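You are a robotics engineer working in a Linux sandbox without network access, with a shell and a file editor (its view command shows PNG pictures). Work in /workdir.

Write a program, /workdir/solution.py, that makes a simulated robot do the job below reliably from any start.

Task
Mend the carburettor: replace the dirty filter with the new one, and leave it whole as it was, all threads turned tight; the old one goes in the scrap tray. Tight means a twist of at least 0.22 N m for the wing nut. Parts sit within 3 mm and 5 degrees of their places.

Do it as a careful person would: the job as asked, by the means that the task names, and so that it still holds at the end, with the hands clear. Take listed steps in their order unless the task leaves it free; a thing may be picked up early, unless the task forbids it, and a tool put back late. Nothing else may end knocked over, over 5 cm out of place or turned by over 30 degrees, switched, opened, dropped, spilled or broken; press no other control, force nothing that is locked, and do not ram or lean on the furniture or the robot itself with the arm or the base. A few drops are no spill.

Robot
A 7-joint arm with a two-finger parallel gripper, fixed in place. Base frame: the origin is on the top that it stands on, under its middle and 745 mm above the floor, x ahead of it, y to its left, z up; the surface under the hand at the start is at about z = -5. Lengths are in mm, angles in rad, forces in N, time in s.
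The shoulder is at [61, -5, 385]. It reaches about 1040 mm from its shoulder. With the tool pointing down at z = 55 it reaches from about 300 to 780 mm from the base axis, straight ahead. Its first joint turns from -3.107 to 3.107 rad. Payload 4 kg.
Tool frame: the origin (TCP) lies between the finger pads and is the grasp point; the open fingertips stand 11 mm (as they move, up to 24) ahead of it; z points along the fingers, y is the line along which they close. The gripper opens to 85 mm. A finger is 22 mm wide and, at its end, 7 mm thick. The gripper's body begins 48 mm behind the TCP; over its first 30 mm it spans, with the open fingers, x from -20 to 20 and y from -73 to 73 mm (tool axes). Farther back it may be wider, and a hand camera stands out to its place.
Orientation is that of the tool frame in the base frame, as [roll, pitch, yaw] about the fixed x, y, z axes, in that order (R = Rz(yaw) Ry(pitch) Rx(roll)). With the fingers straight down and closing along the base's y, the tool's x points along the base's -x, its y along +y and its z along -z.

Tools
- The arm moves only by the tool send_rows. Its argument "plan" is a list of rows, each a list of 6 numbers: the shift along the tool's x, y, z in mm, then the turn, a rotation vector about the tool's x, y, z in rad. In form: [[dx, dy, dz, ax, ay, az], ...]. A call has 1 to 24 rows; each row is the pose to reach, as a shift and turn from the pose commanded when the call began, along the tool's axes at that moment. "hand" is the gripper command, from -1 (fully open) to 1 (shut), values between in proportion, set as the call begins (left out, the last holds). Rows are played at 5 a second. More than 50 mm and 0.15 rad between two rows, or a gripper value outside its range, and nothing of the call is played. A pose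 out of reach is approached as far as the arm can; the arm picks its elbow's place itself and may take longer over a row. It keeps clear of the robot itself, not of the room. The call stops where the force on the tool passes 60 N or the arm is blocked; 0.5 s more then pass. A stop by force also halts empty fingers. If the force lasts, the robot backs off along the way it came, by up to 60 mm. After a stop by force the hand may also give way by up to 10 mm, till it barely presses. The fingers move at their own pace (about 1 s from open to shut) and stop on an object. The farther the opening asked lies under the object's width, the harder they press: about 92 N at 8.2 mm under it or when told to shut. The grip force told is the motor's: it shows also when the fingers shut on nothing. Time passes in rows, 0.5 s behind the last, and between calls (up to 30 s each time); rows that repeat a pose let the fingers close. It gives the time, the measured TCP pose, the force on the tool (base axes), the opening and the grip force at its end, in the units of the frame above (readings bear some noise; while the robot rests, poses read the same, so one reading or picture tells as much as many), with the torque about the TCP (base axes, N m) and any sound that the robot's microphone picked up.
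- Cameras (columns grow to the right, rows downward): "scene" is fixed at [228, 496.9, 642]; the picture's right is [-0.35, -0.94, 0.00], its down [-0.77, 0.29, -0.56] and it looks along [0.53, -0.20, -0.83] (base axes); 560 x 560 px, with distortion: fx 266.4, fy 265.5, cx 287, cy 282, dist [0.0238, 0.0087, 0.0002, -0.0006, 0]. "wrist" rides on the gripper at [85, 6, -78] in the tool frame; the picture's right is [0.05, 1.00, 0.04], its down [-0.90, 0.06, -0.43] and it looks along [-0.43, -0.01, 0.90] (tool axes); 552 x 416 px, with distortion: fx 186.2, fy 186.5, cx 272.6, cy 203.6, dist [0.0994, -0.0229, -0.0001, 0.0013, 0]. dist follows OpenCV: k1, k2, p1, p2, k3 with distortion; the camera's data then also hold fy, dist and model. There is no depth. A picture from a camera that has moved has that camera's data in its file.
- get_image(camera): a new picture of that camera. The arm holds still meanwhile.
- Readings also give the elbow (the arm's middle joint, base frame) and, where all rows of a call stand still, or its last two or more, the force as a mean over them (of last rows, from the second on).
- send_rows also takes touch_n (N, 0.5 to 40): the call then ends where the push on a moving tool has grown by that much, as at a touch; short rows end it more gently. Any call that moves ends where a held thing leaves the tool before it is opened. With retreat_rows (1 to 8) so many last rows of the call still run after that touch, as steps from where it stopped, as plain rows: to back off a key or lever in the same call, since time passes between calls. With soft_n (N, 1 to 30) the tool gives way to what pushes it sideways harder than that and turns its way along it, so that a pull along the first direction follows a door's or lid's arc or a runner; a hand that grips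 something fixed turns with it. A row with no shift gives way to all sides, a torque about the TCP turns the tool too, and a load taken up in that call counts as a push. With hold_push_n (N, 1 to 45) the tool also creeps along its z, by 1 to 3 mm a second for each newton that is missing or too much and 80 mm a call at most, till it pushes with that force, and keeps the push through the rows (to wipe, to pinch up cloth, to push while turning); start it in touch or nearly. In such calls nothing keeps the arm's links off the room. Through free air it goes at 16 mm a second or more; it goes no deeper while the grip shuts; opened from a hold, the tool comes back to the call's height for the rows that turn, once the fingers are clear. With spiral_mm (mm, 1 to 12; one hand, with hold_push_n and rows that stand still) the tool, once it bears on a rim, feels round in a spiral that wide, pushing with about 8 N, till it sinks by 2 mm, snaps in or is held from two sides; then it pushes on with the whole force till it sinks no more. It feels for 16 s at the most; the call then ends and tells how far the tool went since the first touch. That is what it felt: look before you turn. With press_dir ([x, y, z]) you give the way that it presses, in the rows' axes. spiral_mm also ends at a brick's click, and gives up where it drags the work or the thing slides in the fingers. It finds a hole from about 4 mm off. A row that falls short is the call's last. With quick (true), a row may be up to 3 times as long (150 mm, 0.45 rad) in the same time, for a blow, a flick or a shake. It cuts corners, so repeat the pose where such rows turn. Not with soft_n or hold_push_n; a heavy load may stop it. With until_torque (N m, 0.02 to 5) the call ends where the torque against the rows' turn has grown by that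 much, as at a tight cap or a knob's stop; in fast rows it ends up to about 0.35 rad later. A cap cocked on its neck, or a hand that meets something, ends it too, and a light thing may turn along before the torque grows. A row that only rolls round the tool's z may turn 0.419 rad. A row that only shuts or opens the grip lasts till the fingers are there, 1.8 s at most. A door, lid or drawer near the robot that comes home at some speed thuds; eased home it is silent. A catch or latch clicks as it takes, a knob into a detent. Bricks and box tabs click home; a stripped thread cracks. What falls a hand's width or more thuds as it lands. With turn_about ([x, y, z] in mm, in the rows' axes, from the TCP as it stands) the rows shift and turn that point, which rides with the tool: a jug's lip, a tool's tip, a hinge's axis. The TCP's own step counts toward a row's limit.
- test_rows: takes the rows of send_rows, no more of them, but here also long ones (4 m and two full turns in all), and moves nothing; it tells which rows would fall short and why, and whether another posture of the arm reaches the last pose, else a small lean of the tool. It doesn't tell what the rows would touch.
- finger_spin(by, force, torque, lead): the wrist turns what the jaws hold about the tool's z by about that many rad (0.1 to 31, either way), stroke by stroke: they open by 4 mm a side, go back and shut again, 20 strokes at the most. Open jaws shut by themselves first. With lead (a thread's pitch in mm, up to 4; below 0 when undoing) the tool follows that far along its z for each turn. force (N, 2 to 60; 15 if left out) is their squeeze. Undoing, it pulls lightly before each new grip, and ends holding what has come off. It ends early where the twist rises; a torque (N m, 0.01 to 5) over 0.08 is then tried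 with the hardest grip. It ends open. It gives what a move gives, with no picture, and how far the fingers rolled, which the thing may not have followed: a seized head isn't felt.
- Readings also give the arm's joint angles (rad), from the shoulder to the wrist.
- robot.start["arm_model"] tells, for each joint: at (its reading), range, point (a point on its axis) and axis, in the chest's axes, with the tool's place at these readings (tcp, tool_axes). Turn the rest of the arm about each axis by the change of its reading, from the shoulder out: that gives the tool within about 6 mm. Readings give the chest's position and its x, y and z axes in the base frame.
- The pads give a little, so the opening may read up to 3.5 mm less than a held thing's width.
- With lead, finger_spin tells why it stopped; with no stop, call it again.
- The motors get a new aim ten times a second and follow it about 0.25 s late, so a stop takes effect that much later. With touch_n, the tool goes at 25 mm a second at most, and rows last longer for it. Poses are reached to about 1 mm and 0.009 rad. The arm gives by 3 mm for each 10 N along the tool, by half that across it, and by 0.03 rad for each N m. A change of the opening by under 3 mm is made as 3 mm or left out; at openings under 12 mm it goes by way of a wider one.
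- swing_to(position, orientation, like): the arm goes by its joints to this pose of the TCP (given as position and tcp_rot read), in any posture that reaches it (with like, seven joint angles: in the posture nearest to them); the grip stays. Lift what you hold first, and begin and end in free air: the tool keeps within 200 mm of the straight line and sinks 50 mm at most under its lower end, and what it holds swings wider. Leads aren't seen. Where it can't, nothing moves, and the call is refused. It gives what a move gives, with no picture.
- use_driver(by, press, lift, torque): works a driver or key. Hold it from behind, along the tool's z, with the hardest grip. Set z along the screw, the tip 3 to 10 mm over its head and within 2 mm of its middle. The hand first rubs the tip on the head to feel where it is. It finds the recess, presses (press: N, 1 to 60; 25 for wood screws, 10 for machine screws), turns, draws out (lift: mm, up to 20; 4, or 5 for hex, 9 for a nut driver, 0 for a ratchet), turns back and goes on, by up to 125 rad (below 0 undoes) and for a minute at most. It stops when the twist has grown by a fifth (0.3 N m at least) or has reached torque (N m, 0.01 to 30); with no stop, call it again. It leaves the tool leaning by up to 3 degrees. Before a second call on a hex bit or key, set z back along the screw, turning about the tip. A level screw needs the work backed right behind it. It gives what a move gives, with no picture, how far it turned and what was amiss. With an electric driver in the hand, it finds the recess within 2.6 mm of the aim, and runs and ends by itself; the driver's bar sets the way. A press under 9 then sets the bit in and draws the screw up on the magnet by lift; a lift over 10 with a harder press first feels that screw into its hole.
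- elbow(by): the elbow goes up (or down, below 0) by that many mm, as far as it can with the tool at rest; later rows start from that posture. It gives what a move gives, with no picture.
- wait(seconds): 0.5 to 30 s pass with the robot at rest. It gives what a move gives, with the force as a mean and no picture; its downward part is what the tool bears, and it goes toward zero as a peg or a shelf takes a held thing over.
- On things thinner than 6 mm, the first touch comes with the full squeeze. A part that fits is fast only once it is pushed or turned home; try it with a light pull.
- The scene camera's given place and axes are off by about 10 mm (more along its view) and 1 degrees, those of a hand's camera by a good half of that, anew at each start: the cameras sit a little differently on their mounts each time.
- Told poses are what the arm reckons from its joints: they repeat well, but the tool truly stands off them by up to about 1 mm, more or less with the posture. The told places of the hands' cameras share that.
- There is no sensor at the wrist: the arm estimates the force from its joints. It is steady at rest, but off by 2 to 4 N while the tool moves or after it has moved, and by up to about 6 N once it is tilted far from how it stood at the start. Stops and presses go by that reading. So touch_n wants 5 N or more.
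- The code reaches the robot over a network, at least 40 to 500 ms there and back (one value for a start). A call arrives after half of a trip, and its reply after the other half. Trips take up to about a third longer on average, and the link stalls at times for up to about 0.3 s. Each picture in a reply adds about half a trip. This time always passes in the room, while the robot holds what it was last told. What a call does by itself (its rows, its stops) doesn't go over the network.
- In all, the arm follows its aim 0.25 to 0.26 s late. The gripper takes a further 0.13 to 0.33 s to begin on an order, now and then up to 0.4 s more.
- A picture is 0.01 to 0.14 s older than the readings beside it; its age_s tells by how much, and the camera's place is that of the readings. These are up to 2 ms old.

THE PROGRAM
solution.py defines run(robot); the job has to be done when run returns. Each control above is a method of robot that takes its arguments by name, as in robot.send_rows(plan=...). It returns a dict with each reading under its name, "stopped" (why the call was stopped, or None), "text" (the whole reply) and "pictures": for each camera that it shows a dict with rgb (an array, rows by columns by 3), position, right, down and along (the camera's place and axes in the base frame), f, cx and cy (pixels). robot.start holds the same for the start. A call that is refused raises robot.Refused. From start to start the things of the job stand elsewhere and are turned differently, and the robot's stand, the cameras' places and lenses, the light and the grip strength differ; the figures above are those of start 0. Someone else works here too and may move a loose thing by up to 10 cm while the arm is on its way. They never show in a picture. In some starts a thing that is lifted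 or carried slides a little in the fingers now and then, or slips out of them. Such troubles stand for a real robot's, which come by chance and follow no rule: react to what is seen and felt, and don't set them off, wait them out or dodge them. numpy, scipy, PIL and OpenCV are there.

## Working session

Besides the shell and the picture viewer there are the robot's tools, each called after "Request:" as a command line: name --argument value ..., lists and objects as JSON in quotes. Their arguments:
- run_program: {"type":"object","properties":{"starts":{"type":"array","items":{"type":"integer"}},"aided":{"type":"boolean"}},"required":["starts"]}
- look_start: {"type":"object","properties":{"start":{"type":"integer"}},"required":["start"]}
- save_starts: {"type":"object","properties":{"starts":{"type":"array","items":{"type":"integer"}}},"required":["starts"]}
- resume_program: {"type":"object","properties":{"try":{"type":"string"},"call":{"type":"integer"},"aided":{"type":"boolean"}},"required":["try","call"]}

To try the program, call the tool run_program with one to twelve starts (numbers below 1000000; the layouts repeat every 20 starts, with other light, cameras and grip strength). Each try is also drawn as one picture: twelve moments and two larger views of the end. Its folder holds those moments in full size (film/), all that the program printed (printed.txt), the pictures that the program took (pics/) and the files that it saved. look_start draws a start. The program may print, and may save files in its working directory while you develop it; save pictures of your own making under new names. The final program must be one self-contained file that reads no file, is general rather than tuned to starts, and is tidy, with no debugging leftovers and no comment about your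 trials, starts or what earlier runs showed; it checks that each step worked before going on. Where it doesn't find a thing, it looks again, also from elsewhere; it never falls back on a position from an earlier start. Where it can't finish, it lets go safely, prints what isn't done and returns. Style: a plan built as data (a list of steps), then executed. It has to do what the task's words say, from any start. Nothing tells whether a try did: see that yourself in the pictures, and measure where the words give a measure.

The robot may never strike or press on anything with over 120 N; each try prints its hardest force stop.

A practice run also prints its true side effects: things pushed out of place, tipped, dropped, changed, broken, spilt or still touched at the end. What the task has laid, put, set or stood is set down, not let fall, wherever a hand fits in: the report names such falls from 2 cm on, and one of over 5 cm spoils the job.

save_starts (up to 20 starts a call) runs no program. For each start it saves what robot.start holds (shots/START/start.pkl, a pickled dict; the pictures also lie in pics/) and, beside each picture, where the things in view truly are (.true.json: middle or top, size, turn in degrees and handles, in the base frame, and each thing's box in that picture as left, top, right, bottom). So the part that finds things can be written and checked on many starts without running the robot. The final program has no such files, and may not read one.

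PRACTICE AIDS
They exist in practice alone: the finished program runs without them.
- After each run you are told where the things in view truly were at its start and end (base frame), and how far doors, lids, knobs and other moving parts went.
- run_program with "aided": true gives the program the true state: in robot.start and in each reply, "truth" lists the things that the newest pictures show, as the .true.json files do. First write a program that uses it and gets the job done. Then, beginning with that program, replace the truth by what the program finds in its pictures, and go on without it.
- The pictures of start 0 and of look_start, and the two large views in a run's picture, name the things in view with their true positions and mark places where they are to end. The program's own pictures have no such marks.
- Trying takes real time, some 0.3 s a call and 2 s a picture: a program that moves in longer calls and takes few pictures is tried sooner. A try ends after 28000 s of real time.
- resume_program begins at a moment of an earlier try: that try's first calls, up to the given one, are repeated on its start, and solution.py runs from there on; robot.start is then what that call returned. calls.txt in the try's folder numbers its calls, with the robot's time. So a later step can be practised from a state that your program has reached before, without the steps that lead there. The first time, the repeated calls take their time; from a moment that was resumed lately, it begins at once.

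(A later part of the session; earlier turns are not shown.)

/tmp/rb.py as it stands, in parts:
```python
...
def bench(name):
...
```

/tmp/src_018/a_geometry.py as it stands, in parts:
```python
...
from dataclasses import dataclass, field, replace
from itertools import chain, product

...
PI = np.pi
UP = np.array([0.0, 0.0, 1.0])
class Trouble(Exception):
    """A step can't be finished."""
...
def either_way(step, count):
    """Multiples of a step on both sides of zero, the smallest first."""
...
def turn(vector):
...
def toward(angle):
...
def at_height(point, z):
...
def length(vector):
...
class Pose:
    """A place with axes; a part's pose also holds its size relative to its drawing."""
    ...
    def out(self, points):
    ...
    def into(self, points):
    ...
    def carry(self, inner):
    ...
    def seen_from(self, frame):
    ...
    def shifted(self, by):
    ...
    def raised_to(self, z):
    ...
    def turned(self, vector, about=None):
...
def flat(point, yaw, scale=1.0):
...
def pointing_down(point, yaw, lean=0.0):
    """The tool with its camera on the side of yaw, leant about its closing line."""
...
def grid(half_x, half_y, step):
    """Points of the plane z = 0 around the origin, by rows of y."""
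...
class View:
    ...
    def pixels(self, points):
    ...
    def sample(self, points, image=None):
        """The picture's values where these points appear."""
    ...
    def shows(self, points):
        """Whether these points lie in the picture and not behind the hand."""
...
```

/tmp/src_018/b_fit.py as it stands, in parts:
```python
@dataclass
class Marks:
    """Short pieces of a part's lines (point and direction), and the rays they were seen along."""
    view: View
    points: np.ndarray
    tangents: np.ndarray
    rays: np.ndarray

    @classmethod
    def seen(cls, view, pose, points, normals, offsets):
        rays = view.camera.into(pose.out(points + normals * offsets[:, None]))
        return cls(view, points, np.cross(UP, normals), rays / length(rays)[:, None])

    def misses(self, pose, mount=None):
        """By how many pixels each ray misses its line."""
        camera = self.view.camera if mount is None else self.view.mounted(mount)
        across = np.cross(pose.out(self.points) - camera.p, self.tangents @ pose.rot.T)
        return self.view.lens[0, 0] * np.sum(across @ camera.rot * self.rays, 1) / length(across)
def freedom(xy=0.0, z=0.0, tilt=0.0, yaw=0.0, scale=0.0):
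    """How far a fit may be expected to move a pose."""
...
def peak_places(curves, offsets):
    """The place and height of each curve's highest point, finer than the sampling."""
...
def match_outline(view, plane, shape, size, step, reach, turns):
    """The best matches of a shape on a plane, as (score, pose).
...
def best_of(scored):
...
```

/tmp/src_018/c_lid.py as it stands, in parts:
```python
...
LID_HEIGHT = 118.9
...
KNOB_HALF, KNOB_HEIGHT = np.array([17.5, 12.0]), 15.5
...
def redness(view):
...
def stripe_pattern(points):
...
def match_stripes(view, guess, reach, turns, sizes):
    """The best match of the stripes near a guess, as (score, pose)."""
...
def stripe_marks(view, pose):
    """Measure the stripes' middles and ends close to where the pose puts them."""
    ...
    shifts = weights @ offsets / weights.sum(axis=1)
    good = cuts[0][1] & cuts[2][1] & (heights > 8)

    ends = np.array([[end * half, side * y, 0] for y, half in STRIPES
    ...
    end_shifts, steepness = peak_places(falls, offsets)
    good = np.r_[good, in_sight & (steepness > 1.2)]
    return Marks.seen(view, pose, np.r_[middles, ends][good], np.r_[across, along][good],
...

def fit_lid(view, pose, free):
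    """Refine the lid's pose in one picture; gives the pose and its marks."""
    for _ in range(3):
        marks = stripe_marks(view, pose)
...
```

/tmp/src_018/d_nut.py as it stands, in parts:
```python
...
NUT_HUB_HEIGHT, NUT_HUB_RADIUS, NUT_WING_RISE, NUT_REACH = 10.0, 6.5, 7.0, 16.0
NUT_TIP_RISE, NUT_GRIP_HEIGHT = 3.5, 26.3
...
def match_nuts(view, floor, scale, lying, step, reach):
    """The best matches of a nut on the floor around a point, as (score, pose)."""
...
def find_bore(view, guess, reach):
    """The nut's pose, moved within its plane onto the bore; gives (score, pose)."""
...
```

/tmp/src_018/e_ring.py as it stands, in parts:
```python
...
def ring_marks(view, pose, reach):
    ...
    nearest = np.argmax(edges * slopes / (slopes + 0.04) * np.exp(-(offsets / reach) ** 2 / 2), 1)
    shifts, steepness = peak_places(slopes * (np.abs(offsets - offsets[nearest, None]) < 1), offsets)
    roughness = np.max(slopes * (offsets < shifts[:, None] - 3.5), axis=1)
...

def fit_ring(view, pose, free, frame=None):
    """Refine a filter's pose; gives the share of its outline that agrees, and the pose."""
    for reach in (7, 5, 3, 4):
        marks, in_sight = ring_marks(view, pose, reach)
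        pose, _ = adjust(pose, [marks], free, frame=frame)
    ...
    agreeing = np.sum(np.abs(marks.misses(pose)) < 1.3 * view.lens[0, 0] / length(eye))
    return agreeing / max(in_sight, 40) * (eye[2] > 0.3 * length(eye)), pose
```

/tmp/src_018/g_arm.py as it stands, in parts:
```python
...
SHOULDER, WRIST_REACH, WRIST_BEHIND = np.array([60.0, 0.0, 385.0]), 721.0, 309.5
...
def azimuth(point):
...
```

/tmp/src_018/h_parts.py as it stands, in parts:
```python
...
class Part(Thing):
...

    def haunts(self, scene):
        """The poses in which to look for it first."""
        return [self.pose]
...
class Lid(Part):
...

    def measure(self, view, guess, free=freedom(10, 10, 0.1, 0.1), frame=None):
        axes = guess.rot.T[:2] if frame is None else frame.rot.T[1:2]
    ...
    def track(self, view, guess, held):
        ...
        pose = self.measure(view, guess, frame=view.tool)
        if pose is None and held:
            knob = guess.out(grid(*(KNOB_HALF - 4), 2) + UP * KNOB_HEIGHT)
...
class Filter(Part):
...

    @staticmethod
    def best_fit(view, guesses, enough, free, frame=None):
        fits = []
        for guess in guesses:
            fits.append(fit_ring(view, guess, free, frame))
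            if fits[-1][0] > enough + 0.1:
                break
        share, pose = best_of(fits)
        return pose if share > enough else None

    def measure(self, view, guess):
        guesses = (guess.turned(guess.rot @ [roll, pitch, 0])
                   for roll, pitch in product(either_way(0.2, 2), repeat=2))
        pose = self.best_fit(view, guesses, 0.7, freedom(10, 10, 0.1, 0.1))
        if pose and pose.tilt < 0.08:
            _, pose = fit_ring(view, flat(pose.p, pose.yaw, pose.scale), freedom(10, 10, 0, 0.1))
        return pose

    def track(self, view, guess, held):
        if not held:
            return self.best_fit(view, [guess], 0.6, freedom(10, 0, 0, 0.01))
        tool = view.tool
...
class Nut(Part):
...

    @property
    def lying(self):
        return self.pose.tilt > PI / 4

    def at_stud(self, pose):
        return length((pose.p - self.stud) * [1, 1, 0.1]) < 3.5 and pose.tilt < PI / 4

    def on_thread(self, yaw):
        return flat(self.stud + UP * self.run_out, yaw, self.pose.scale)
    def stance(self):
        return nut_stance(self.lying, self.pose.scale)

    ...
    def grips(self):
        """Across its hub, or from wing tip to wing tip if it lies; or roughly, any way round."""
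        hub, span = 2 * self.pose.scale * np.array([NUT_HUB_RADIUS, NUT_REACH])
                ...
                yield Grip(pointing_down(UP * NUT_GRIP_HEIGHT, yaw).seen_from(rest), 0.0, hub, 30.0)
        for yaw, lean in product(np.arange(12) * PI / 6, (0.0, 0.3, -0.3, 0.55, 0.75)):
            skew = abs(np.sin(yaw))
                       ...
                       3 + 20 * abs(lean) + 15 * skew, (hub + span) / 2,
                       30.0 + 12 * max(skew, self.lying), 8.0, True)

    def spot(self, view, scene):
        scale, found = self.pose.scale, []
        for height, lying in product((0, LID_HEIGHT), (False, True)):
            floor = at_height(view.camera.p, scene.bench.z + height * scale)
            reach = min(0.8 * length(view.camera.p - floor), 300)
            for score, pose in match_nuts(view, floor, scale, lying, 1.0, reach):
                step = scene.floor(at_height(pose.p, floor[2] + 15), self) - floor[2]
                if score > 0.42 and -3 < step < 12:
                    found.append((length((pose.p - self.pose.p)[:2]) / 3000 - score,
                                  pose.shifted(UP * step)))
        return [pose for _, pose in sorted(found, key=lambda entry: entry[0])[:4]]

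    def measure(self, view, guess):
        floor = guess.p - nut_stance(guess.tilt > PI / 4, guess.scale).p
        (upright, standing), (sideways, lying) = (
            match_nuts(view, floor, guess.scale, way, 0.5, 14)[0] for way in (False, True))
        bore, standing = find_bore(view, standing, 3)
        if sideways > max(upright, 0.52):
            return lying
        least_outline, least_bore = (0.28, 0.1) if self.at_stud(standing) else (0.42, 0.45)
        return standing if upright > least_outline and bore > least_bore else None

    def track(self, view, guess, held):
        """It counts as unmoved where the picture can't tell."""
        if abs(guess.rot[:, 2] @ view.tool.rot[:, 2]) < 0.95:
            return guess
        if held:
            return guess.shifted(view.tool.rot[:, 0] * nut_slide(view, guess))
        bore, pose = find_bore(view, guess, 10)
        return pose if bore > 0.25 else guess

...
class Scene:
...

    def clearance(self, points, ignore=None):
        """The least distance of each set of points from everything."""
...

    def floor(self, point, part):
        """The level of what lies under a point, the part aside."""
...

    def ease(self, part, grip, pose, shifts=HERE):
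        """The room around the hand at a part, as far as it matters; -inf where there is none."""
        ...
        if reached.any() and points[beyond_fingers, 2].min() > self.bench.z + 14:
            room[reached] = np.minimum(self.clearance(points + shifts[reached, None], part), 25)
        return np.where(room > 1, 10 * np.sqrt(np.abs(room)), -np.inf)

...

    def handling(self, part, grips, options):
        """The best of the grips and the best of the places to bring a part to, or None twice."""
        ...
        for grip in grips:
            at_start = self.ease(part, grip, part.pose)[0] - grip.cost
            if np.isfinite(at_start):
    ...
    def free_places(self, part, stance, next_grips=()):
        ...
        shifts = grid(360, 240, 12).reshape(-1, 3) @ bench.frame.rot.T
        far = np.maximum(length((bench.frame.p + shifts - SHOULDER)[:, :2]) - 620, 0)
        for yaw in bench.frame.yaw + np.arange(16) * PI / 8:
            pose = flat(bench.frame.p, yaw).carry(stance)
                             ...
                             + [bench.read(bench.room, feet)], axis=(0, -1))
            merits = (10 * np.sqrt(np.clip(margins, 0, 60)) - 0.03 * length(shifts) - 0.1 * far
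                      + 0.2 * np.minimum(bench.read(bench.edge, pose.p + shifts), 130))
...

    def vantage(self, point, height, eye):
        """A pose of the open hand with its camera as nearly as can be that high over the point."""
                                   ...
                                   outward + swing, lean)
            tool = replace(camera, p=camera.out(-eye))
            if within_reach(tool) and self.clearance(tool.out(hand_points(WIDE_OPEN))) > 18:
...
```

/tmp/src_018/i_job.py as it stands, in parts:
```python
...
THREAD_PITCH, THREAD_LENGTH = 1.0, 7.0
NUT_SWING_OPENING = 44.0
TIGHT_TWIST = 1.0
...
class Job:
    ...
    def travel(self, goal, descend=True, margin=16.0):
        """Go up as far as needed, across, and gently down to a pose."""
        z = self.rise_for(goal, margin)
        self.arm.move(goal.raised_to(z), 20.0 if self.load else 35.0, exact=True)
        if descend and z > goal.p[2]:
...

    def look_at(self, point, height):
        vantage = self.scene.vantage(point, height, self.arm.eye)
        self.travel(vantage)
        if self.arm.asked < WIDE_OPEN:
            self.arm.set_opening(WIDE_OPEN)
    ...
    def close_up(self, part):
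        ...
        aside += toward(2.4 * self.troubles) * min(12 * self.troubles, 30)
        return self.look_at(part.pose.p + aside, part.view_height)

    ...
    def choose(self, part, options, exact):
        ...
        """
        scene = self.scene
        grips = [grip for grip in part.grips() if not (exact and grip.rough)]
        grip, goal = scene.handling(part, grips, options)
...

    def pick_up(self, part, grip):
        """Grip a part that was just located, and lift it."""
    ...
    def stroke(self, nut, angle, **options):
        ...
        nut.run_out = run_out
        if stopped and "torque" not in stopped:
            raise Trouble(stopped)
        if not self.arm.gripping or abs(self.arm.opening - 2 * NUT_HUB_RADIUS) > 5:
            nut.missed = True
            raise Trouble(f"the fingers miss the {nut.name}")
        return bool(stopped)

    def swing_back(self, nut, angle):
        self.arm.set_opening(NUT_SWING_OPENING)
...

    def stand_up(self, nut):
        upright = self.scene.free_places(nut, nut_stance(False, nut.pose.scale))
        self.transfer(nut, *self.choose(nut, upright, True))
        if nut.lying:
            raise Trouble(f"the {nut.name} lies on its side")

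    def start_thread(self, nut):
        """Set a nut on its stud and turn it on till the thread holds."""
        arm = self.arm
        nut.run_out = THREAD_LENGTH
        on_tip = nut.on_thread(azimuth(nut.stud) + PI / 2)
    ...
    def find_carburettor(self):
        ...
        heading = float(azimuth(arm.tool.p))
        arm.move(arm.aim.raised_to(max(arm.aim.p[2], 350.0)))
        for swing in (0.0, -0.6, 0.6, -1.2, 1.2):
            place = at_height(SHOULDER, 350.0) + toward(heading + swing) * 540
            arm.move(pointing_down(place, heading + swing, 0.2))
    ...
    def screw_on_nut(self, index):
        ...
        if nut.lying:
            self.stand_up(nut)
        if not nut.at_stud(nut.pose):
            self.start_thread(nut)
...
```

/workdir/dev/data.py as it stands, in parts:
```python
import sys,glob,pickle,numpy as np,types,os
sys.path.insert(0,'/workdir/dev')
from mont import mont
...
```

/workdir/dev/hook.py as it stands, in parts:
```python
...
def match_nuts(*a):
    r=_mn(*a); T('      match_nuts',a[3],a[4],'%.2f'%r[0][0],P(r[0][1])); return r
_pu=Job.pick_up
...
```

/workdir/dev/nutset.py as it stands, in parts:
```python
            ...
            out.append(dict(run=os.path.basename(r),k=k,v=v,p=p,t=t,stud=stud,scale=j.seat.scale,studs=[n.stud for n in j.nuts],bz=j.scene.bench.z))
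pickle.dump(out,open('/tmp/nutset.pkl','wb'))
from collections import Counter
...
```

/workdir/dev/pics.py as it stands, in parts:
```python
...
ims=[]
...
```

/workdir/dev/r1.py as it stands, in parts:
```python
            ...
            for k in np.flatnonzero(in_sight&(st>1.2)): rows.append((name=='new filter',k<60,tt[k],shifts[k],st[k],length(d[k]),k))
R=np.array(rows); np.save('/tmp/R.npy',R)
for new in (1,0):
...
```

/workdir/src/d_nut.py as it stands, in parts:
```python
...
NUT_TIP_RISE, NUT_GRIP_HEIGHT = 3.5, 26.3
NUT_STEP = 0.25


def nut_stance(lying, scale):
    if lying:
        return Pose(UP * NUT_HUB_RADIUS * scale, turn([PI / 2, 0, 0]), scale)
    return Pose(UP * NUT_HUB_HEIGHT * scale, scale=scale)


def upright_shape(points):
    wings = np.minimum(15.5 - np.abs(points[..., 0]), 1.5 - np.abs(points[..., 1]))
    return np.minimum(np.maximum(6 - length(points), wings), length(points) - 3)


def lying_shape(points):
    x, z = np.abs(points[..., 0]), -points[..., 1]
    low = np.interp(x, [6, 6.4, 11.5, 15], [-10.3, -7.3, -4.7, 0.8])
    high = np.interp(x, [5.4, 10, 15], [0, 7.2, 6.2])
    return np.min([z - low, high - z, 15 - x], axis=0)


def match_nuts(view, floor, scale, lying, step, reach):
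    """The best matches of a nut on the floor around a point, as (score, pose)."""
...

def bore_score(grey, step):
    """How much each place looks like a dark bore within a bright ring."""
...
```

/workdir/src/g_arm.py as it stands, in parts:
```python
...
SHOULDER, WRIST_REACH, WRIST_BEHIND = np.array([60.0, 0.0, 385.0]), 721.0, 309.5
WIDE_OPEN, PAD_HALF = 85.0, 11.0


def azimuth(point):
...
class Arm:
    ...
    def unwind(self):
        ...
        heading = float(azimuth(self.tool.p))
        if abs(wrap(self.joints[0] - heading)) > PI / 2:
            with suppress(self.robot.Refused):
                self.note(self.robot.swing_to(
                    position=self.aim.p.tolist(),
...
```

View /tmp/m.png

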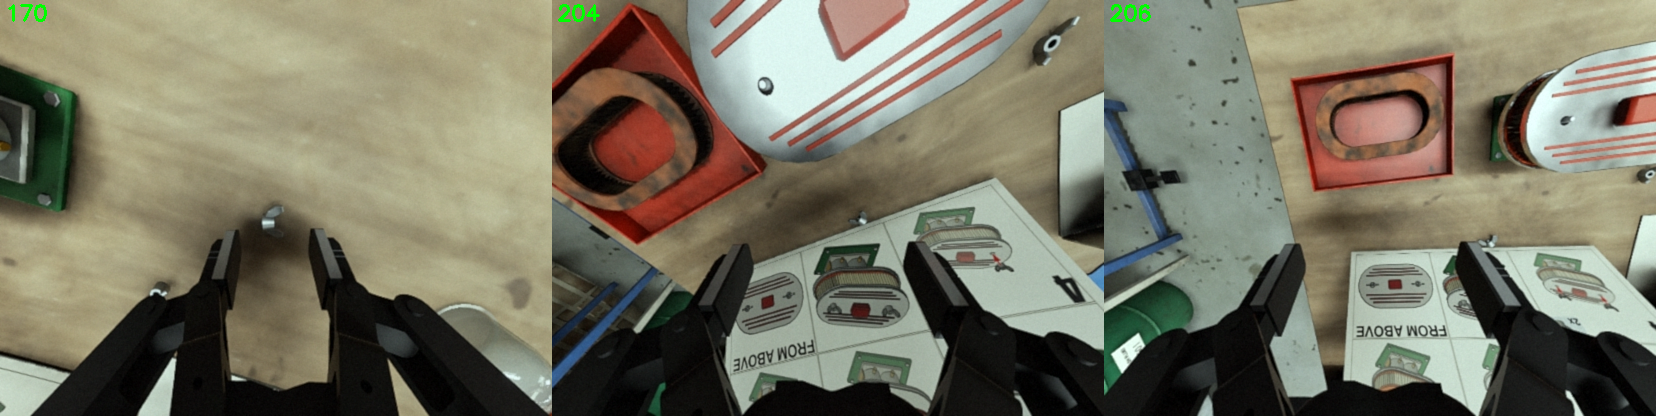

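```bash
cd /workdir && cat > /tmp/q.py <<'E'
import sys; sys.path.insert(0,'/workdir/dev')
from data import *
D=pickle.load(open('/tmp/nutset.pkl','rb'))
def nobore(points):
    wings = np.minimum(15.5 - np.abs(points[..., 0]), 1.5 - np.abs(points[..., 1]))
    return np.maximum(6 - length(points), wings)
def inv(points):
    wings = np.minimum(13.3 - np.abs(points[..., 0]), 1.5 - np.abs(points[..., 1]))
    return np.minimum(np.maximum(7 - length(points), wings), length(points) - 3)
rows=[]
for e in D:
    v=e['v']; v.rgb=np.float32(v.rgb); s=e['scale']; floor=e['p']-UP*10*s
    if e['stud']:
        st=min(e['studs'],key=lambda q:length(q-e['p'])); 
        a=match_outline(v,flat(at_height(st,e['p'][2]),0,s),nobore,20,0.5,2,np.arange(0,PI,.05))[0][0]
    else: a=0
    (u,st),(ly,_)=(match_nuts(v,floor,s,w,0.5,14)[0] for w in (False,True)); b,st=find_bore(v,st,3)
    i=match_outline(v,flat(floor+UP*17*s,0,s),inv,20,0.5,14,np.arange(0,PI,.05))[0][0]
    rows.append((e['stud'],-1 if not e['t'] else round(e['t']['tilt']/90),a,u,ly,i,b,length(v.camera.p-e['p']),e['p'][2]>60))
    v.rgb=u8(v.rgb)
R=np.array(rows,float); np.save('/tmp/R.npy',R)
for stud,c in ((1,0),(1,-1),(0,0),(0,1),(0,2),(0,-1)):
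    m=(R[:,0]==stud)&(R[:,1]==c); print(stud,c,m.sum())
    for n,k in zip(('nobore','up','lying','inv','bore'),range(2,7)): print('   ',n,np.percentile(R[m,k],[0,5,20,50,80,95,100]))
    print('    inv-up',np.percentile(R[m,5]-R[m,3],[0,5,50,95,100]))
ims=[]
idx=[i for i in np.argsort(-R[:,3:6].max(1)) if R[i,1]==-1][:24]+[i for i in np.argsort(R[:,2]) if R[i,1]==0 and R[i,0]][:8]
for i in idx:
    e=D[i]; im=u8(e['v'].sample(flat(e['p'],0).out(grid(24,24,0.3))))[::-1].copy()
    cv2.putText(im,'%s/%d d%d'%(e['run'][9:],e['k'],R[i,7]),(2,12),0,0.4,(0,255,0),1)
    cv2.putText(im,' '.join('%d'%(x*100) for x in R[i,2:7]),(2,155),0,0.45,(0,255,0),1); ims.append(im)
mont(ims,'/tmp/m.png',8)
E
python3 /tmp/q.py 2>&1
```

```text
1 0 108
    nobore [0.3  0.39 0.5  0.58 0.64 0.67 0.69]
    up [0.41 0.47 0.56 0.63 0.69 0.72 0.75]
    lying [0.23 0.24 0.27 0.3  0.33 0.37 0.4 ]
    inv [0.35 0.4  0.48 0.55 0.59 0.61 0.65]
    bore [0.27 0.3  0.38 0.51 0.69 0.88 1.06]
    inv-up [-0.2  -0.15 -0.08 -0.03  0.05]
1 -1 22
    nobore [0.1  0.13 0.13 0.14 0.18 0.25 0.32]
    up [0.14 0.17 0.22 0.24 0.27 0.31 0.37]
    lying [0.24 0.25 0.26 0.28 0.3  0.32 0.34]
    inv [0.12 0.13 0.15 0.17 0.21 0.28 0.29]
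    bore [0.05 0.05 0.08 0.12 0.16 0.27 1.12]
    inv-up [-0.1  -0.09 -0.06 -0.01 -0.  ]
0 0 89
    nobore [0. 0. 0. 0. 0. 0. 0.]
    up [0.28 0.43 0.6  0.68 0.7  0.73 0.74]
    lying [0.21 0.23 0.24 0.26 0.28 0.39 0.46]
    inv [0.24 0.33 0.41 0.45 0.5  0.54 0.58]
    bore [0.02 0.09 0.49 1.   1.27 1.5  1.62]
    inv-up [-0.3  -0.28 -0.22 -0.04  0.03]
0 1 4
    nobore [0. 0. 0. 0. 0. 0. 0.]
    up [0.3  0.3  0.31 0.33 0.34 0.34 0.34]
    lying [0.42 0.42 0.42 0.51 0.62 0.67 0.68]
    inv [0.25 0.25 0.26 0.29 0.33 0.34 0.34]
    bore [0.   0.   0.01 0.04 0.06 0.06 0.06]
    inv-up [-0.06 -0.06 -0.03 -0.01 -0.01]
0 2 8
    nobore [0. 0. 0. 0. 0. 0. 0.]
    up [0.38 0.38 0.38 0.4  0.45 0.47 0.48]
    lying [0.23 0.23 0.23 0.25 0.27 0.27 0.27]
    inv [0.67 0.67 0.67 0.68 0.69 0.71 0.71]
    bore [0.76 0.78 0.81 0.85 1.04 1.11 1.13]
    inv-up [0.2  0.21 0.27 0.33 0.34]
0 -1 236
    nobore [0. 0. 0. 0. 0. 0. 0.]
    up [0.03 0.07 0.23 0.32 0.39 0.43 0.55]
    lying [0.03 0.06 0.17 0.25 0.32 0.42 0.57]
    inv [0.02 0.06 0.16 0.27 0.31 0.35 0.53]
    bore [ 0.   -0.    0.02  0.08  0.15  0.26  0.4 ]
    inv-up [-0.13 -0.11 -0.06  0.01  0.05]
```

View /tmp/m.png

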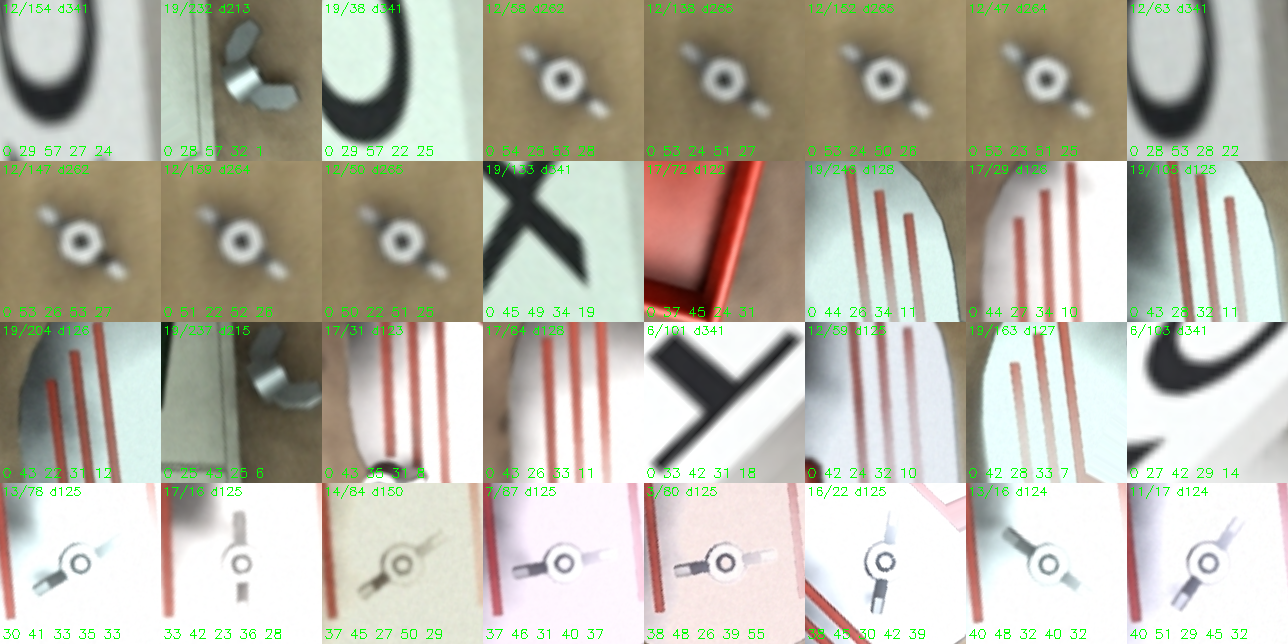

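```bash
cd /workdir && grep -nE "PIC|measure lid|track lid|!!|=====|pick_up" runs/018_start11/trace.txt | sed -n '/put the lid back/,$p' | cut -c1-190 | head -24; dev/t.sh 018_start19 585 585; grep -h "left the tool" runs/0*/trace.txt | grep "^   c" | sed -E 's/F \[.*heard/heard/' | cut -c1-130
```

```text
398:===== put the lid back call 283
401:   c286 PIC 56 close_up/look_at/look
402: * measure lid [ 673.2 -476.3    5.9] y-128.9 t1.9 d [37.3  4.3  0.9] TRUE [647.0, -398.0, 9.0] y51.0 t0 z[-4.0, 21.0]
403: * pick_up lid rough False cost 12.0 tool [ 668.  -470.9   33.5] y-38.6 t17.6
404:   c287 transfer/pick_up/set_opening t 565.2 [ 589.4 -446.7   72.4] y-39.7 t14.6 F [0.0, -1.1, -0.2] Mz 0.03 w 55.4 g 0.1 q7 -0.36 el 559
406:   c289 pick_up/travel/move t 568.5 [ 669.2 -469.    79.2] y-38.5 t17.6 F [-1.2, -0.5, 0.5] Mz 0.04 w 55.4 g 0.0 q7 -0.31 el 505
407:   c290 PIC 57 pick_up/expect_in_place/look
408: * measure lid None d None TRUE [647.0, -398.0, 9.0] y51.0 t0 z[-4.0, 21.0]
409: * track lid None d None TRUE [647.0, -398.0, 9.0] y51.0 t0 z[-4.0, 21.0]
410:!! put the lid back: the lid is no longer where it was
415:   c295 PIC 58 close_up/look_at/look
416: * measure lid [ 688.9 -452.7   -4.9] y-129.2 t25.7 d [ 15.7  23.6 -10.8] TRUE [647.0, -398.0, 9.0] y51.0 t0 z[-4.0, 21.0]
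417:!! put the lid back: the hand has no room or reach for the lid
421:   c299 PIC 59 close_up/look_at/look
422: * measure lid [ 695.5 -438.5  -19.5] y-128.1 t28.6 d [  6.6  14.2 -14.7] TRUE [647.0, -398.0, 9.0] y51.0 t0 z[-4.0, 21.0]
423:!! put the lid back: the hand has no room or reach for the lid
428:   c304 PIC 60 close_up/look_at/look
429: * measure lid [ 705.5 -429.1    0.6] y-130.0 t38.0 d [10.   9.5 20.1] TRUE [647.0, -398.0, 9.0] y51.0 t0 z[-4.0, 21.0]
430:!! put the lid back: the hand has no room or reach for the lid
434:   c308 PIC 61 close_up/look_at/look
435: * measure lid [ 693.8 -438.7   16.7] y-131.5 t45.0 d [-11.6  -9.6  16.1] TRUE [647.0, -398.0, 9.0] y51.0 t0 z[-4.0, 21.0]
436:!! put the lid back: the hand has no room or reach for the lid
440:   c312 PIC 62 close_up/look_at/look
441: * measure lid [ 693.4 -443.8    3.7] y-130.0 t48.4 d [ -0.4  -5.1 -13. ] TRUE [647.0, -398.0, 9.0] y51.0 t0 z[-4.0, 21.0]
   c585 travel/rise_for/move t 1089.3 [ 620.4 -400.9  163.2] y-83.0 t16.9 F [0.3, -0.4, -0.5] Mz -0.13 w 8.3 g 0.1 q7 -1.08 el 611 heard: thud stopped in row 7: the held thing left the tool; the commanded pose is 
   c205 park_load/bring_over/move t 445.2 [751.3 -56.3  84.4] y24.6 t0.4 F [-0.3, -2.9, -1.4] Mz -0.03 w 0.0 g 31.5 q7 0.25 el 480
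   c281 bring_over/travel/move t 579.5 [698.1 133.6 178.8] y-45.3 t0.5 heard: thud stopped in row 7: the held thing left the tool;
   c177 park_load/bring_over/move t 397.5 [283.3 393.5  62.9] y85.7 t0.7 F [-0.1, -0.1, 0.5] Mz 0.01 w 0.0 g 31.3 q7 -0.31 el 621 
   c178 put_down/bring_over/move t 399.6 [455.  176.7  71.3] y-49.5 t0.5 F [-0.1, -1.4, 1.1] Mz -0.03 w 0.0 g 37.6 q7 -1.54 el 665
   c300 bring_over/rise_for/move t 664.3 [ 320.1 -594.5  218.1] y168.7 t1.4 F [1.4, 0.1, -0.1] Mz 0.07 w 0.0 g 44.1 q7 -2.05 el 62
   c303 bring_over/rise_for/move t 648.7 [ 697.7 -139.6  137. ] y5.6 t0.2 F [-0.4, -0.4, 0.8] Mz 0.04 w 0.0 g 26.3 q7 0.09 el 568 
   c323 bring_over/rise_for/move t 685.9 [ 697.2 -138.9  138.6] y5.5 t0.2 F [1.3, -1.0, 0.7] Mz -0.05 w 0.0 g 26.0 q7 0.10 el 573 
   c343 bring_over/rise_for/move t 711.3 [ 665.  -286.2  176.7] y-62.6 t0.1 heard: thud stopped in row 9: the held thing left the 
   c124 unscrew/stroke/roll t 261.7 [ 536.6 -143.1  147.8] y-69.9 t0.1 F [-0.9, -0.6, 3.8] Mz 0.05 w 0.0 g 41.2 q7 0.01 el 516 sto
   c104 put_down/bring_over/move t 213.4 [ 525.4 -398.3  154.6] y-15.7 t1.0 heard: thud stopped in row 4: the held thing left the 
   c585 travel/rise_for/move t 1089.3 [ 620.4 -400.9  163.2] y-83.0 t16.9 heard: thud stopped in row 7: the held thing left the to
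   c596 run_down/stroke/roll t 1115.0 [ 595.1 -175.8  140.1] y69.0 t0.3 F [-1.2, -0.9, 0.2] Mz -0.02 w 0.0 g 38.2 q7 1.07 el 618 s
   c706 bring_over/travel/move t 1316.2 [ 468.5 -156.5  160.7] y-105.9 t61.5 heard: thud stopped in row 19: the held thing left th
```

```bash
cd /workdir && python3 dev/pics.py 018_start11 56 57 58; cat > /tmp/q.py <<'E'
import sys,re; sys.path.insert(0,'/workdir/dev')
from data import *
# lid measures: knob redness and marks in sight
for r in sorted(glob.glob('/workdir/runs/01[78]_start*')):
    vs=load(r); j=job_at(os.path.basename(r)); k=None; out=[]
    for l in open(r+'/trace.txt'):
        m=re.search(r'PIC (\d+)',l)
        if m: k=int(m.group(1))
        m=re.search(r'\* measure lid \[(.*?)\] y(\S+) t(\S+).*TRUE \[(.*?)\]',l)
        if m and float(m.group(3))<5:
            p=flat(np.array(m.group(1).split(),float),np.radians(float(m.group(2))),j.seat.scale); v=vs[k]
            err=length(p.p[:2]-np.array(m.group(4).split(','),float)[:2])
            knob=p.out(grid(*(KNOB_HALF-4),2)+UP*KNOB_HEIGHT); sh=v.shows(knob)
            mk=stripe_marks(v,p)
            out.append('%s%d:%d/%d/%d'%('BAD' if err>4 else '',len(mk.points),100*sh.mean(),100*(v.sample(knob,redness(v))>15).mean(),k))
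    print(r[-7:],' '.join(o for o in out if 'BAD' in o or int(o.split(':')[0])<45 or int(o.split('/')[1])<90))
E
python3 /tmp/q.py
```

```text
_start0 44:99/99/59 44:100/100/60
_start1 
_start2 43:95/93/30 43:95/93/31 43:94/91/32 43:95/40/33 BAD56:100/0/53 BAD53:94/83/54 BAD51:100/30/55 63:100/37/57 44:100/98/60 44:100/97/61 44:100/100/62 44:100/100/63
_start3 44:100/100/31 44:100/100/63
_start4 42:100/100/30 42:100/100/31 42:100/100/32 42:100/100/33 42:100/100/56 42:100/100/57 42:100/100/58 42:100/100/59
_start5 42:100/100/30 42:100/100/31 42:100/100/32 42:100/100/33 42:100/100/56 42:100/100/57 42:100/100/58 42:100/100/59
_start6 35:100/100/28 36:100/100/29 34:97/100/30 36:97/100/31 38:95/100/32 40:97/100/33 35:97/100/57 37:97/100/58 38:98/100/59 34:97/100/60 31:98/100/61
_start7 42:93/100/30 42:91/100/31 42:89/100/32 42:91/100/33 42:95/100/57 42:95/100/62 42:95/100/67 42:96/100/68 42:96/100/69 42:94/100/70
_start8 43:97/100/30 43:97/99/31 43:96/97/32 43:97/91/33 43:97/92/56 43:97/96/57
_start9 42:81/100/30 42:82/100/31 42:78/100/32 42:80/41/33
start10 43:97/94/30 43:97/97/31 43:97/94/32 46:100/87/34 44:99/88/67 43:98/88/68 43:97/93/69 43:97/94/70
start11 42:95/100/31 42:95/100/32 42:96/96/33 43:97/97/34 42:95/97/35 43:95/96/36 BAD28:100/37/56
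start12 42:80/99/75 42:79/100/76 42:79/100/77 42:81/98/78 42:81/94/101 42:80/97/102 42:80/100/103 42:80/100/104
start13 44:100/100/31 43:100/100/32 43:100/100/33 44:100/100/34 44:100/99/35 43:100/100/58 44:100/100/59
start14 42:85/100/30 42:87/100/31 42:85/100/32 42:84/100/33 42:86/100/56 43:95/100/57 43:95/100/58 42:95/100/59
start15 44:100/100/31 44:100/100/32 44:100/100/58 43:100/100/59
start16 43:96/100/32 43:97/100/33 43:97/98/34 43:97/99/35 43:97/99/36 43:99/100/59 43:99/100/60 43:97/100/61 43:97/100/62
start17 
start18 42:99/100/30 43:98/100/31 44:98/100/32 44:97/99/33 44:99/100/56 44:97/100/57 43:98/100/59
start19 44:100/99/61 42:100/100/62 44:100/56/63 45:100/59/64 46:100/62/89
```

View /tmp/m.png

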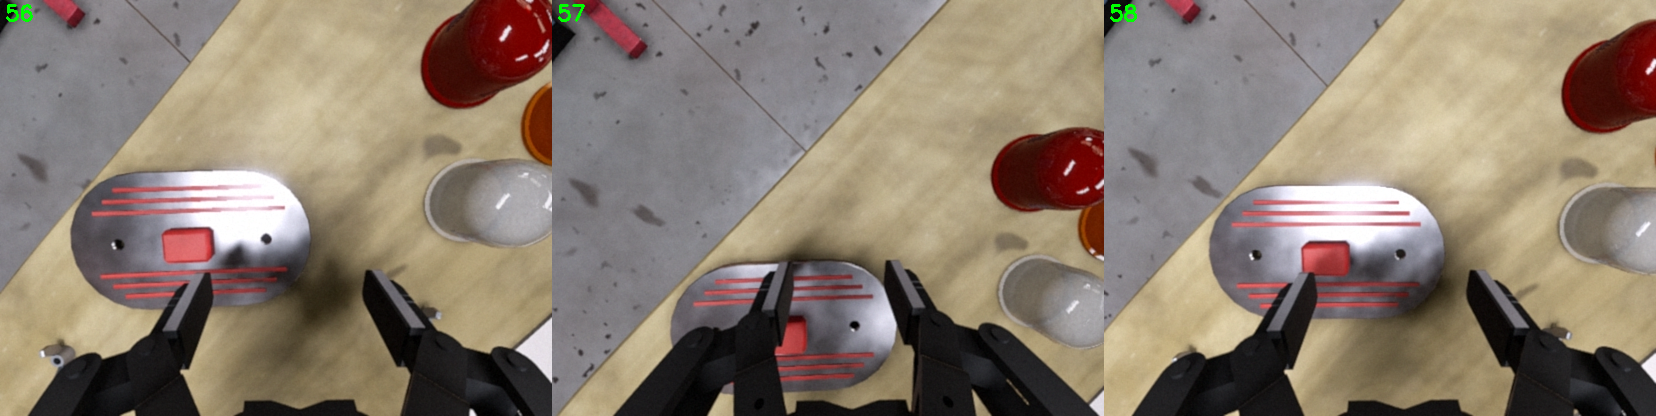

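```bash
cd /workdir && cat > /tmp/ed1.py <<'E'
import sys; sys.path.insert(0,'/workdir/dev')
from ed import *
# marks know how many were sought
between('b_fit.py','@dataclass\nclass Marks','    def misses','''@dataclass
class Marks:
    """Short pieces of a part's lines (point and direction), and the rays they were seen along."""
    view: View
    points: np.ndarray
    tangents: np.ndarray
    rays: np.ndarray
    sought: int

    @classmethod
    def seen(cls, view, pose, points, normals, offsets, in_sight, clear):
        points, normals, offsets = (a[in_sight & clear] for a in (points, normals, offsets))
        rays = view.camera.into(pose.out(points + normals * offsets[:, None]))
        return cls(view, points, np.cross(UP, normals), rays / length(rays)[:, None],
                   in_sight.sum())

''')
sub('c_lid.py','''    good = cuts[0][1] & cuts[2][1] & (heights > 8)
''','')
between('c_lid.py','    good = np.r_[good, in_sight','\n\ndef fit_lid','''    return Marks.seen(view, pose, np.r_[middles, ends], np.r_[across, along],
                      np.r_[shifts, end_shifts], np.r_[cuts[0][1] & cuts[2][1], in_sight],
                      np.r_[heights > 8, steepness > 1.2])
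''')
between('e_ring.py','    shifts, steepness = peak_places','\n\ndef fit_ring','''    around = np.abs(offsets - offsets[nearest, None]) < 1
    shifts, steepness = peak_places(slopes * around, offsets)
    roughness = np.max(slopes * (offsets < shifts[:, None] - 3.5), axis=1)
    return Marks.seen(view, pose, points, normals, shifts, in_sight,
                      steepness > np.maximum(roughness, 0.03))
''')
sub('e_ring.py','marks, in_sight = ring_marks','marks = ring_marks')
sub('e_ring.py','max(in_sight, 40)','max(marks.sought, 40)')
between('h_parts.py','    def measure(self, view, guess, free=','        if pose is None and held','''    @staticmethod
    def first_fit(view, guess, axes, enough):
        for tip, axis in product(either_way(0.125, 6), axes):
            score, pose = match_stripes(view, guess.turned(axis * tip), 15,
                                        either_way(0.02, 3), (0.94, 0.97, 1.0, 1.03, 1.06))
            if score > 0.33:
                pose, marks = fit_lid(view, pose, freedom(10, 10, 0.1, 0.1))
                agreeing = np.abs(marks.misses(pose)) < 1
                ends = agreeing & (np.abs(marks.tangents[:, 1]) > 0.5)
                least = max(20, 0.88 * len(agreeing), enough * marks.sought)
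                if agreeing.sum() > least and ends.sum() > 2:
                    return pose
        return None

    def measure(self, view, guess):
        return self.first_fit(view, guess, guess.rot.T[:2], 0.75)

    def track(self, view, guess, held):
        """Where glare hides the stripes of a held lid, its knob has to be where it was."""
        pose = self.first_fit(view, guess, view.tool.rot.T[1:2], 0.55)
''')
# nuts
between('d_nut.py','NUT_STEP = 0.25','def lying_shape','''NUT_STEP = 0.25
UPRIGHT, LYING, UPSIDE_DOWN = 0.0, PI / 2, PI


def nut_roll(pose):
    return (1 - round(pose.rot[2, 2])) * PI / 2


def nut_stance(roll, scale):
    """The pose of a nut on a floor at the origin, rolled that far about the line of its wings."""
    on_hub = max(NUT_HUB_HEIGHT * np.cos(roll), 0) + NUT_HUB_RADIUS * np.sin(roll)
    return Pose(UP * scale * max(on_hub, -NUT_WING_RISE * np.cos(roll)), turn([roll, 0, 0]), scale)


def winged_ring(points, radius, reach):
    wings = np.minimum(reach - np.abs(points[..., 0]), 1.5 - np.abs(points[..., 1]))
    return np.minimum(np.maximum(radius - length(points), wings), length(points) - 3)


''')
between('d_nut.py','def match_nuts','def bore_score','''NUT_OUTLINES = {
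    UPRIGHT: (partial(winged_ring, radius=6.0, reach=15.5), NUT_HUB_HEIGHT, PI),
    LYING: (lying_shape, NUT_HUB_RADIUS, 2 * PI),
    UPSIDE_DOWN: (partial(winged_ring, radius=7.0, reach=13.3), NUT_HUB_HEIGHT + NUT_WING_RISE, PI),
}


def match_nuts(view, floor, scale, roll, step, reach):
    """The best matches of a nut on the floor around a point, as (score, pose)."""
    (shape, level, period), stance = NUT_OUTLINES[roll], nut_stance(roll, scale)
    found = match_outline(view, flat(floor + UP * level * scale, 0.0, scale), shape, 20, step,
                          reach, np.arange(0, period, 0.21 * step ** 2))
    return [(score, pose.raised_to(floor[2]).carry(stance)) for score, pose in found]


''')
sub('a_geometry.py','from itertools','from functools import partial\nfrom itertools')
between('h_parts.py','    @property\n    def lying','    def on_thread','''    @property
    def roll(self):
        return nut_roll(self.pose)

    def at_stud(self, pose):
        return length((pose.p - self.stud) * [1, 1, 0.1]) < 3.5 and nut_roll(pose) == UPRIGHT

''')
sub('h_parts.py','nut_stance(self.lying, self.pose.scale)','nut_stance(self.roll, self.pose.scale)')
between('h_parts.py','        """Across its hub, or from wing','        for yaw, lean in product(np.arange(12)','''        """Across its hub if it stands, else from wing tip to wing tip; or roughly, anyhow."""
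        hub, span = 2 * self.pose.scale * np.array([NUT_HUB_RADIUS, NUT_REACH])
        rest = self.stance()
        if self.roll == UPRIGHT:
            for yaw in (0.0, PI):
                yield Grip(pointing_down(UP * NUT_GRIP_HEIGHT, yaw).seen_from(rest), 0.0, hub, 30.0)
        else:
            tips = at_height(rest.out(UP * NUT_TIP_RISE), 2.2)
            for lean in (-0.62, -0.5, -0.35, 0.55, 0.7, 0.85):
                tool = pads_on(tips, 1.5, np.copysign(PI / 2, lean), lean, span)
                yield Grip(tool.seen_from(rest), 0.0, span - 3, span + 12, span - 8)
''')
sub('h_parts.py','max(skew, self.lying)','max(skew, self.roll == LYING)')
between('h_parts.py','        scale, found = self.pose.scale, []','        if held:\n            return guess.shifted(view.tool','''        scale, found = self.pose.scale, []
        for height, roll in product((0, LID_HEIGHT), NUT_OUTLINES):
            floor = at_height(view.camera.p, scene.bench.z + height * scale)
            reach = min(0.8 * length(view.camera.p - floor), 300)
            for score, pose in match_nuts(view, floor, scale, roll, 1.0, reach):
                step = scene.floor(at_height(pose.p, floor[2] + 15), self) - floor[2]
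                on_stand = scene.bench.clearance(pose.p + HERE + UP * 110)[0] < 0
                if score > 0.38 and -3 < step < 12 and not on_stand:
                    found.append((length((pose.p - self.pose.p)[:2]) / 3000 - score,
                                  pose.shifted(UP * step)))
        return [pose for _, pose in sorted(found, key=lambda entry: entry[0])[:4]]

    def measure(self, view, guess):
        floor = guess.p - nut_stance(nut_roll(guess), guess.scale).p
        (outline, standing), *others = (match_nuts(view, floor, guess.scale, roll, 0.5, 14)[0]
                                        for roll in NUT_OUTLINES)
        bore, standing = find_bore(view, standing, 3)
        if self.at_stud(standing):
            return standing if outline > 0.32 and bore > 0.12 else None
        score, fallen = best_of(others)
        if score > max(outline + 0.08, 0.5):
            return fallen
        return standing if outline > 0.4 and outline + bore > 0.75 else None

    def track(self, view, guess, held):
        """It counts as unmoved where the picture can't tell."""
        if guess.rot[:, 2] @ view.tool.rot[:, 2] > -0.95:
            return guess
''')
# scene
between('h_parts.py','    def clearance(self, points, ignore=None)','    def floor','''    def clearance(self, points, ignore=None, daring=0.0):
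        """The least distance of each set of points from everything.

        Things of unknown height count as lower by daring.
        """
        gaps = [thing.clearance(points) for thing in self.things if thing is not ignore]
        return np.min(gaps + [self.bench.clearance(points + UP * daring)], axis=(0, -1))

''')
sub('h_parts.py','def ease(self, part, grip, pose, shifts=HERE):','def ease(self, part, grip, pose, shifts=HERE, daring=0.0):')
sub('h_parts.py','''            room[reached] = np.minimum(self.clearance(points + shifts[reached, None], part), 25)
        return np.where(room > 1, 10 * np.sqrt(np.abs(room)), -np.inf)''','''            room[reached] = self.clearance(points + shifts[reached, None], part, daring)
        return np.where(room > 1, 10 * np.sqrt(np.clip(room, 0, 25)), -np.inf)''')
sub('h_parts.py','def handling(self, part, grips, options):','def handling(self, part, grips, options, daring=0.0):')
sub('h_parts.py','self.ease(part, grip, part.pose)[0]','self.ease(part, grip, part.pose, daring=daring)[0]')
sub('h_parts.py','''        far = np.maximum(length((bench.frame.p + shifts - SHOULDER)[:, :2]) - 620, 0)
''','''        way, reach = (length((bench.frame.p + shifts - p)[:, :2]) for p in (part.pose.p, SHOULDER))
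        costs = 0.05 * way + 0.1 * np.maximum(reach - 620, 0)
''')
sub('h_parts.py','- 0.03 * length(shifts) - 0.1 * far','- costs')
between('h_parts.py','    def vantage','            tool = replace(camera','''    def vantage(self, point, height, aside, eye):
        """A pose of the open hand with its camera, as nearly as can be, so far off the point."""
        outward, best_pitch = azimuth(point), 0.25 if height > 150 else 0.0

        def offset(lift, pull):
            return aside + UP * (height + lift) - toward(outward) * pull

        def cost(choice):
            lift, pull, swing, lean = choice
            pitch = lean + np.arctan2(offset(lift, pull) @ toward(outward + swing), height + lift)
            near_rim = max(best_pitch - 0.1 - pitch, 0)
            return np.abs([lift, pull, swing, pitch - best_pitch, near_rim]) @ [1, 3, 20, 150, 1000]

        choices = product((0, 25, 50, 90, 140, 220), (-30, 0, 30, 60, 100, 150, 220, 300),
                          either_way(0.7, 3), (0.0, 0.12, 0.25, 0.4, 0.55))
        for lift, pull, swing, lean in sorted(choices, key=cost):
            camera = pointing_down(point + offset(lift, pull), outward + swing, lean)
''')
# job
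sub('i_job.py','''    def look_at(self, point, height):
        vantage = self.scene.vantage(point, height, self.arm.eye)
        self.travel(vantage)
''','''    def look_at(self, point, height, aside=0.0):
        self.travel(self.scene.vantage(point, height, aside, self.arm.eye))
''')
sub('i_job.py','self.look_at(part.pose.p + aside, part.view_height)','self.look_at(part.pose.p, part.view_height, aside)')
sub('i_job.py','''        z = self.rise_for(goal, margin)
''','''        if not self.load:
            self.arm.unwind()
        z = self.rise_for(goal, margin)
''')
sub('g_arm.py','''> PI / 2:
            with suppress''','''> PI / 2:
            self.move(self.aim.raised_to(max(self.aim.p[2], FREE_HEIGHT)))
            with suppress''')
sub('g_arm.py','WIDE_OPEN, PAD_HALF = 85.0, 11.0\n','WIDE_OPEN, PAD_HALF = 85.0, 11.0\nFREE_HEIGHT = 350.0\n')
sub('i_job.py','max(arm.aim.p[2], 350.0)','max(arm.aim.p[2], FREE_HEIGHT)')
sub('i_job.py','at_height(SHOULDER, 350.0)','at_height(SHOULDER, FREE_HEIGHT)')
between('i_job.py','        if stopped and "torque" not in stopped','        return bool(stopped)','''        if not self.arm.gripping or abs(self.arm.opening - 2 * NUT_HUB_RADIUS) > 5:
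            nut.missed = True
            raise Trouble(f"the fingers miss the {nut.name}")
        if stopped and "torque" not in stopped:
            raise Trouble(stopped)
''')
between('i_job.py','    def stand_up','    def start_thread','''    def stand_up(self, nut):
        """Tip a fallen nut past its balance: onto its side, and from there onto its foot."""
        for roll in (UPSIDE_DOWN, LYING):
            if nut.roll == roll:
                tipped = nut_stance(roll - NUT_TIPPING, nut.pose.scale)
                self.transfer(nut, *self.choose(nut, self.scene.free_places(nut, tipped), True))
        if nut.roll != UPRIGHT:
            raise Trouble(f"the {nut.name} doesn't stand upright")

''')
sub('i_job.py','NUT_SWING_OPENING = 44.0','NUT_SWING_OPENING, NUT_TIPPING = 44.0, 1.15')
sub('i_job.py','''        if nut.lying:
            self.stand_up(nut)
''','''        self.stand_up(nut)
''')
between('i_job.py','        scene = self.scene\n        grips = [grip for','    def pick_up','''        grip, goal = self.scene.handling(part, part.usable_grips(exact), options)
        if grip is None:
            self.make_handy(part, [grip for grip in part.usable_grips(exact)
                                   if self.scene.best_place(part, grip, options)[1]])
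            grip, goal = self.scene.handling(part, part.usable_grips(exact), options)
        if grip is None:
            raise Trouble(f"the hand has no room or reach for the {part.name}")
        return grip, goal

    def make_handy(self, part, wanted):
        """Shift a part to where one of the wanted grips will do, if need be feeling for room."""
        places = self.scene.free_places(part, part.stance(), wanted) if wanted else []
        for daring in (0.0, 30.0, 60.0, 90.0):
            grip, goal = self.scene.handling(part, part.grips(), places, daring)
            if grip:
                self.transfer(part, grip, goal)
                return

''')
sub('h_parts.py','''    def haunts(self, scene):
        """The poses in''','''    def usable_grips(self, exact):
        return [grip for grip in self.grips() if not (exact and grip.rough)]

    def haunts(self, scene):
        """The poses in''')
E
python3 /tmp/ed1.py && cat > dev/x1.py <<'E'
@guarded
def run(robot):
    job=restore(robot,'018_start19/job_390.pkl')
    go_on(job,10)
E
sed -i "s/T('      match_nuts',a\[3\],a\[4\]/T('      match_nuts',{0:'False',2:'True',3:'Inv'}[round(a[3])],a[4]/" dev/hook.py
dev/build.sh dev/resume.py dev/x1.py; cat > /tmp/q.py <<'E'
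import sys,copy; sys.path.insert(0,'/workdir/dev')
from data import *
D=pickle.load(open('/tmp/nutset.pkl','rb'))
def wiped(view,lid):
    points=grid(78,48,0.4); points=lid.out(points[stripe_pattern(points*[0.97,1,1])>0.2])
    mask=np.zeros(view.rgb.shape[:2],np.uint8)
    mask[tuple(np.round(view.pixels(points[view.shows(points)])).astype(int).T[::-1])]=1
    mask&=ndimage.binary_dilation(redness(view)-np.median(view.sample(lid.out(grid(70,20,2)),redness(view)))>12)
    v=copy.copy(view); v.rgb=np.float32(cv2.inpaint(u8(view.rgb),mask,2,cv2.INPAINT_TELEA)); return v
ims=[]; seats={}
for e in D:
    if e['stud'] or e['p'][2]<90: continue
    if e['run'] not in seats: seats[e['run']]=job_at(e['run']).seat
    v=e['v']; v.rgb=np.float32(v.rgb); s=e['scale']; floor=e['p']-UP*10*s
    w=wiped(v,seats[e['run']]); r=[]
    for x in (v,w):
        (u,st),(ly,_)=(match_nuts(x,floor,s,ro,0.5,14)[0] for ro in (0,PI/2)); b,st=find_bore(x,st,3); r+=[u,ly,b]
    im=u8(w.sample(flat(e['p'],0).out(grid(24,24,0.3))))[::-1].copy()
    cv2.putText(im,' '.join('%d'%(x*100) for x in r),(2,155),0,0.42,(0,160,0),1); ims.append((bool(e['t']),r[3],im))
ims.sort(key=lambda t:(-t[0],-t[1])); print(len(ims))
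mont([t[2] for t in ims[:24]],'/tmp/m.png',8)
E
python3 /tmp/q.py
```

```text
75
```

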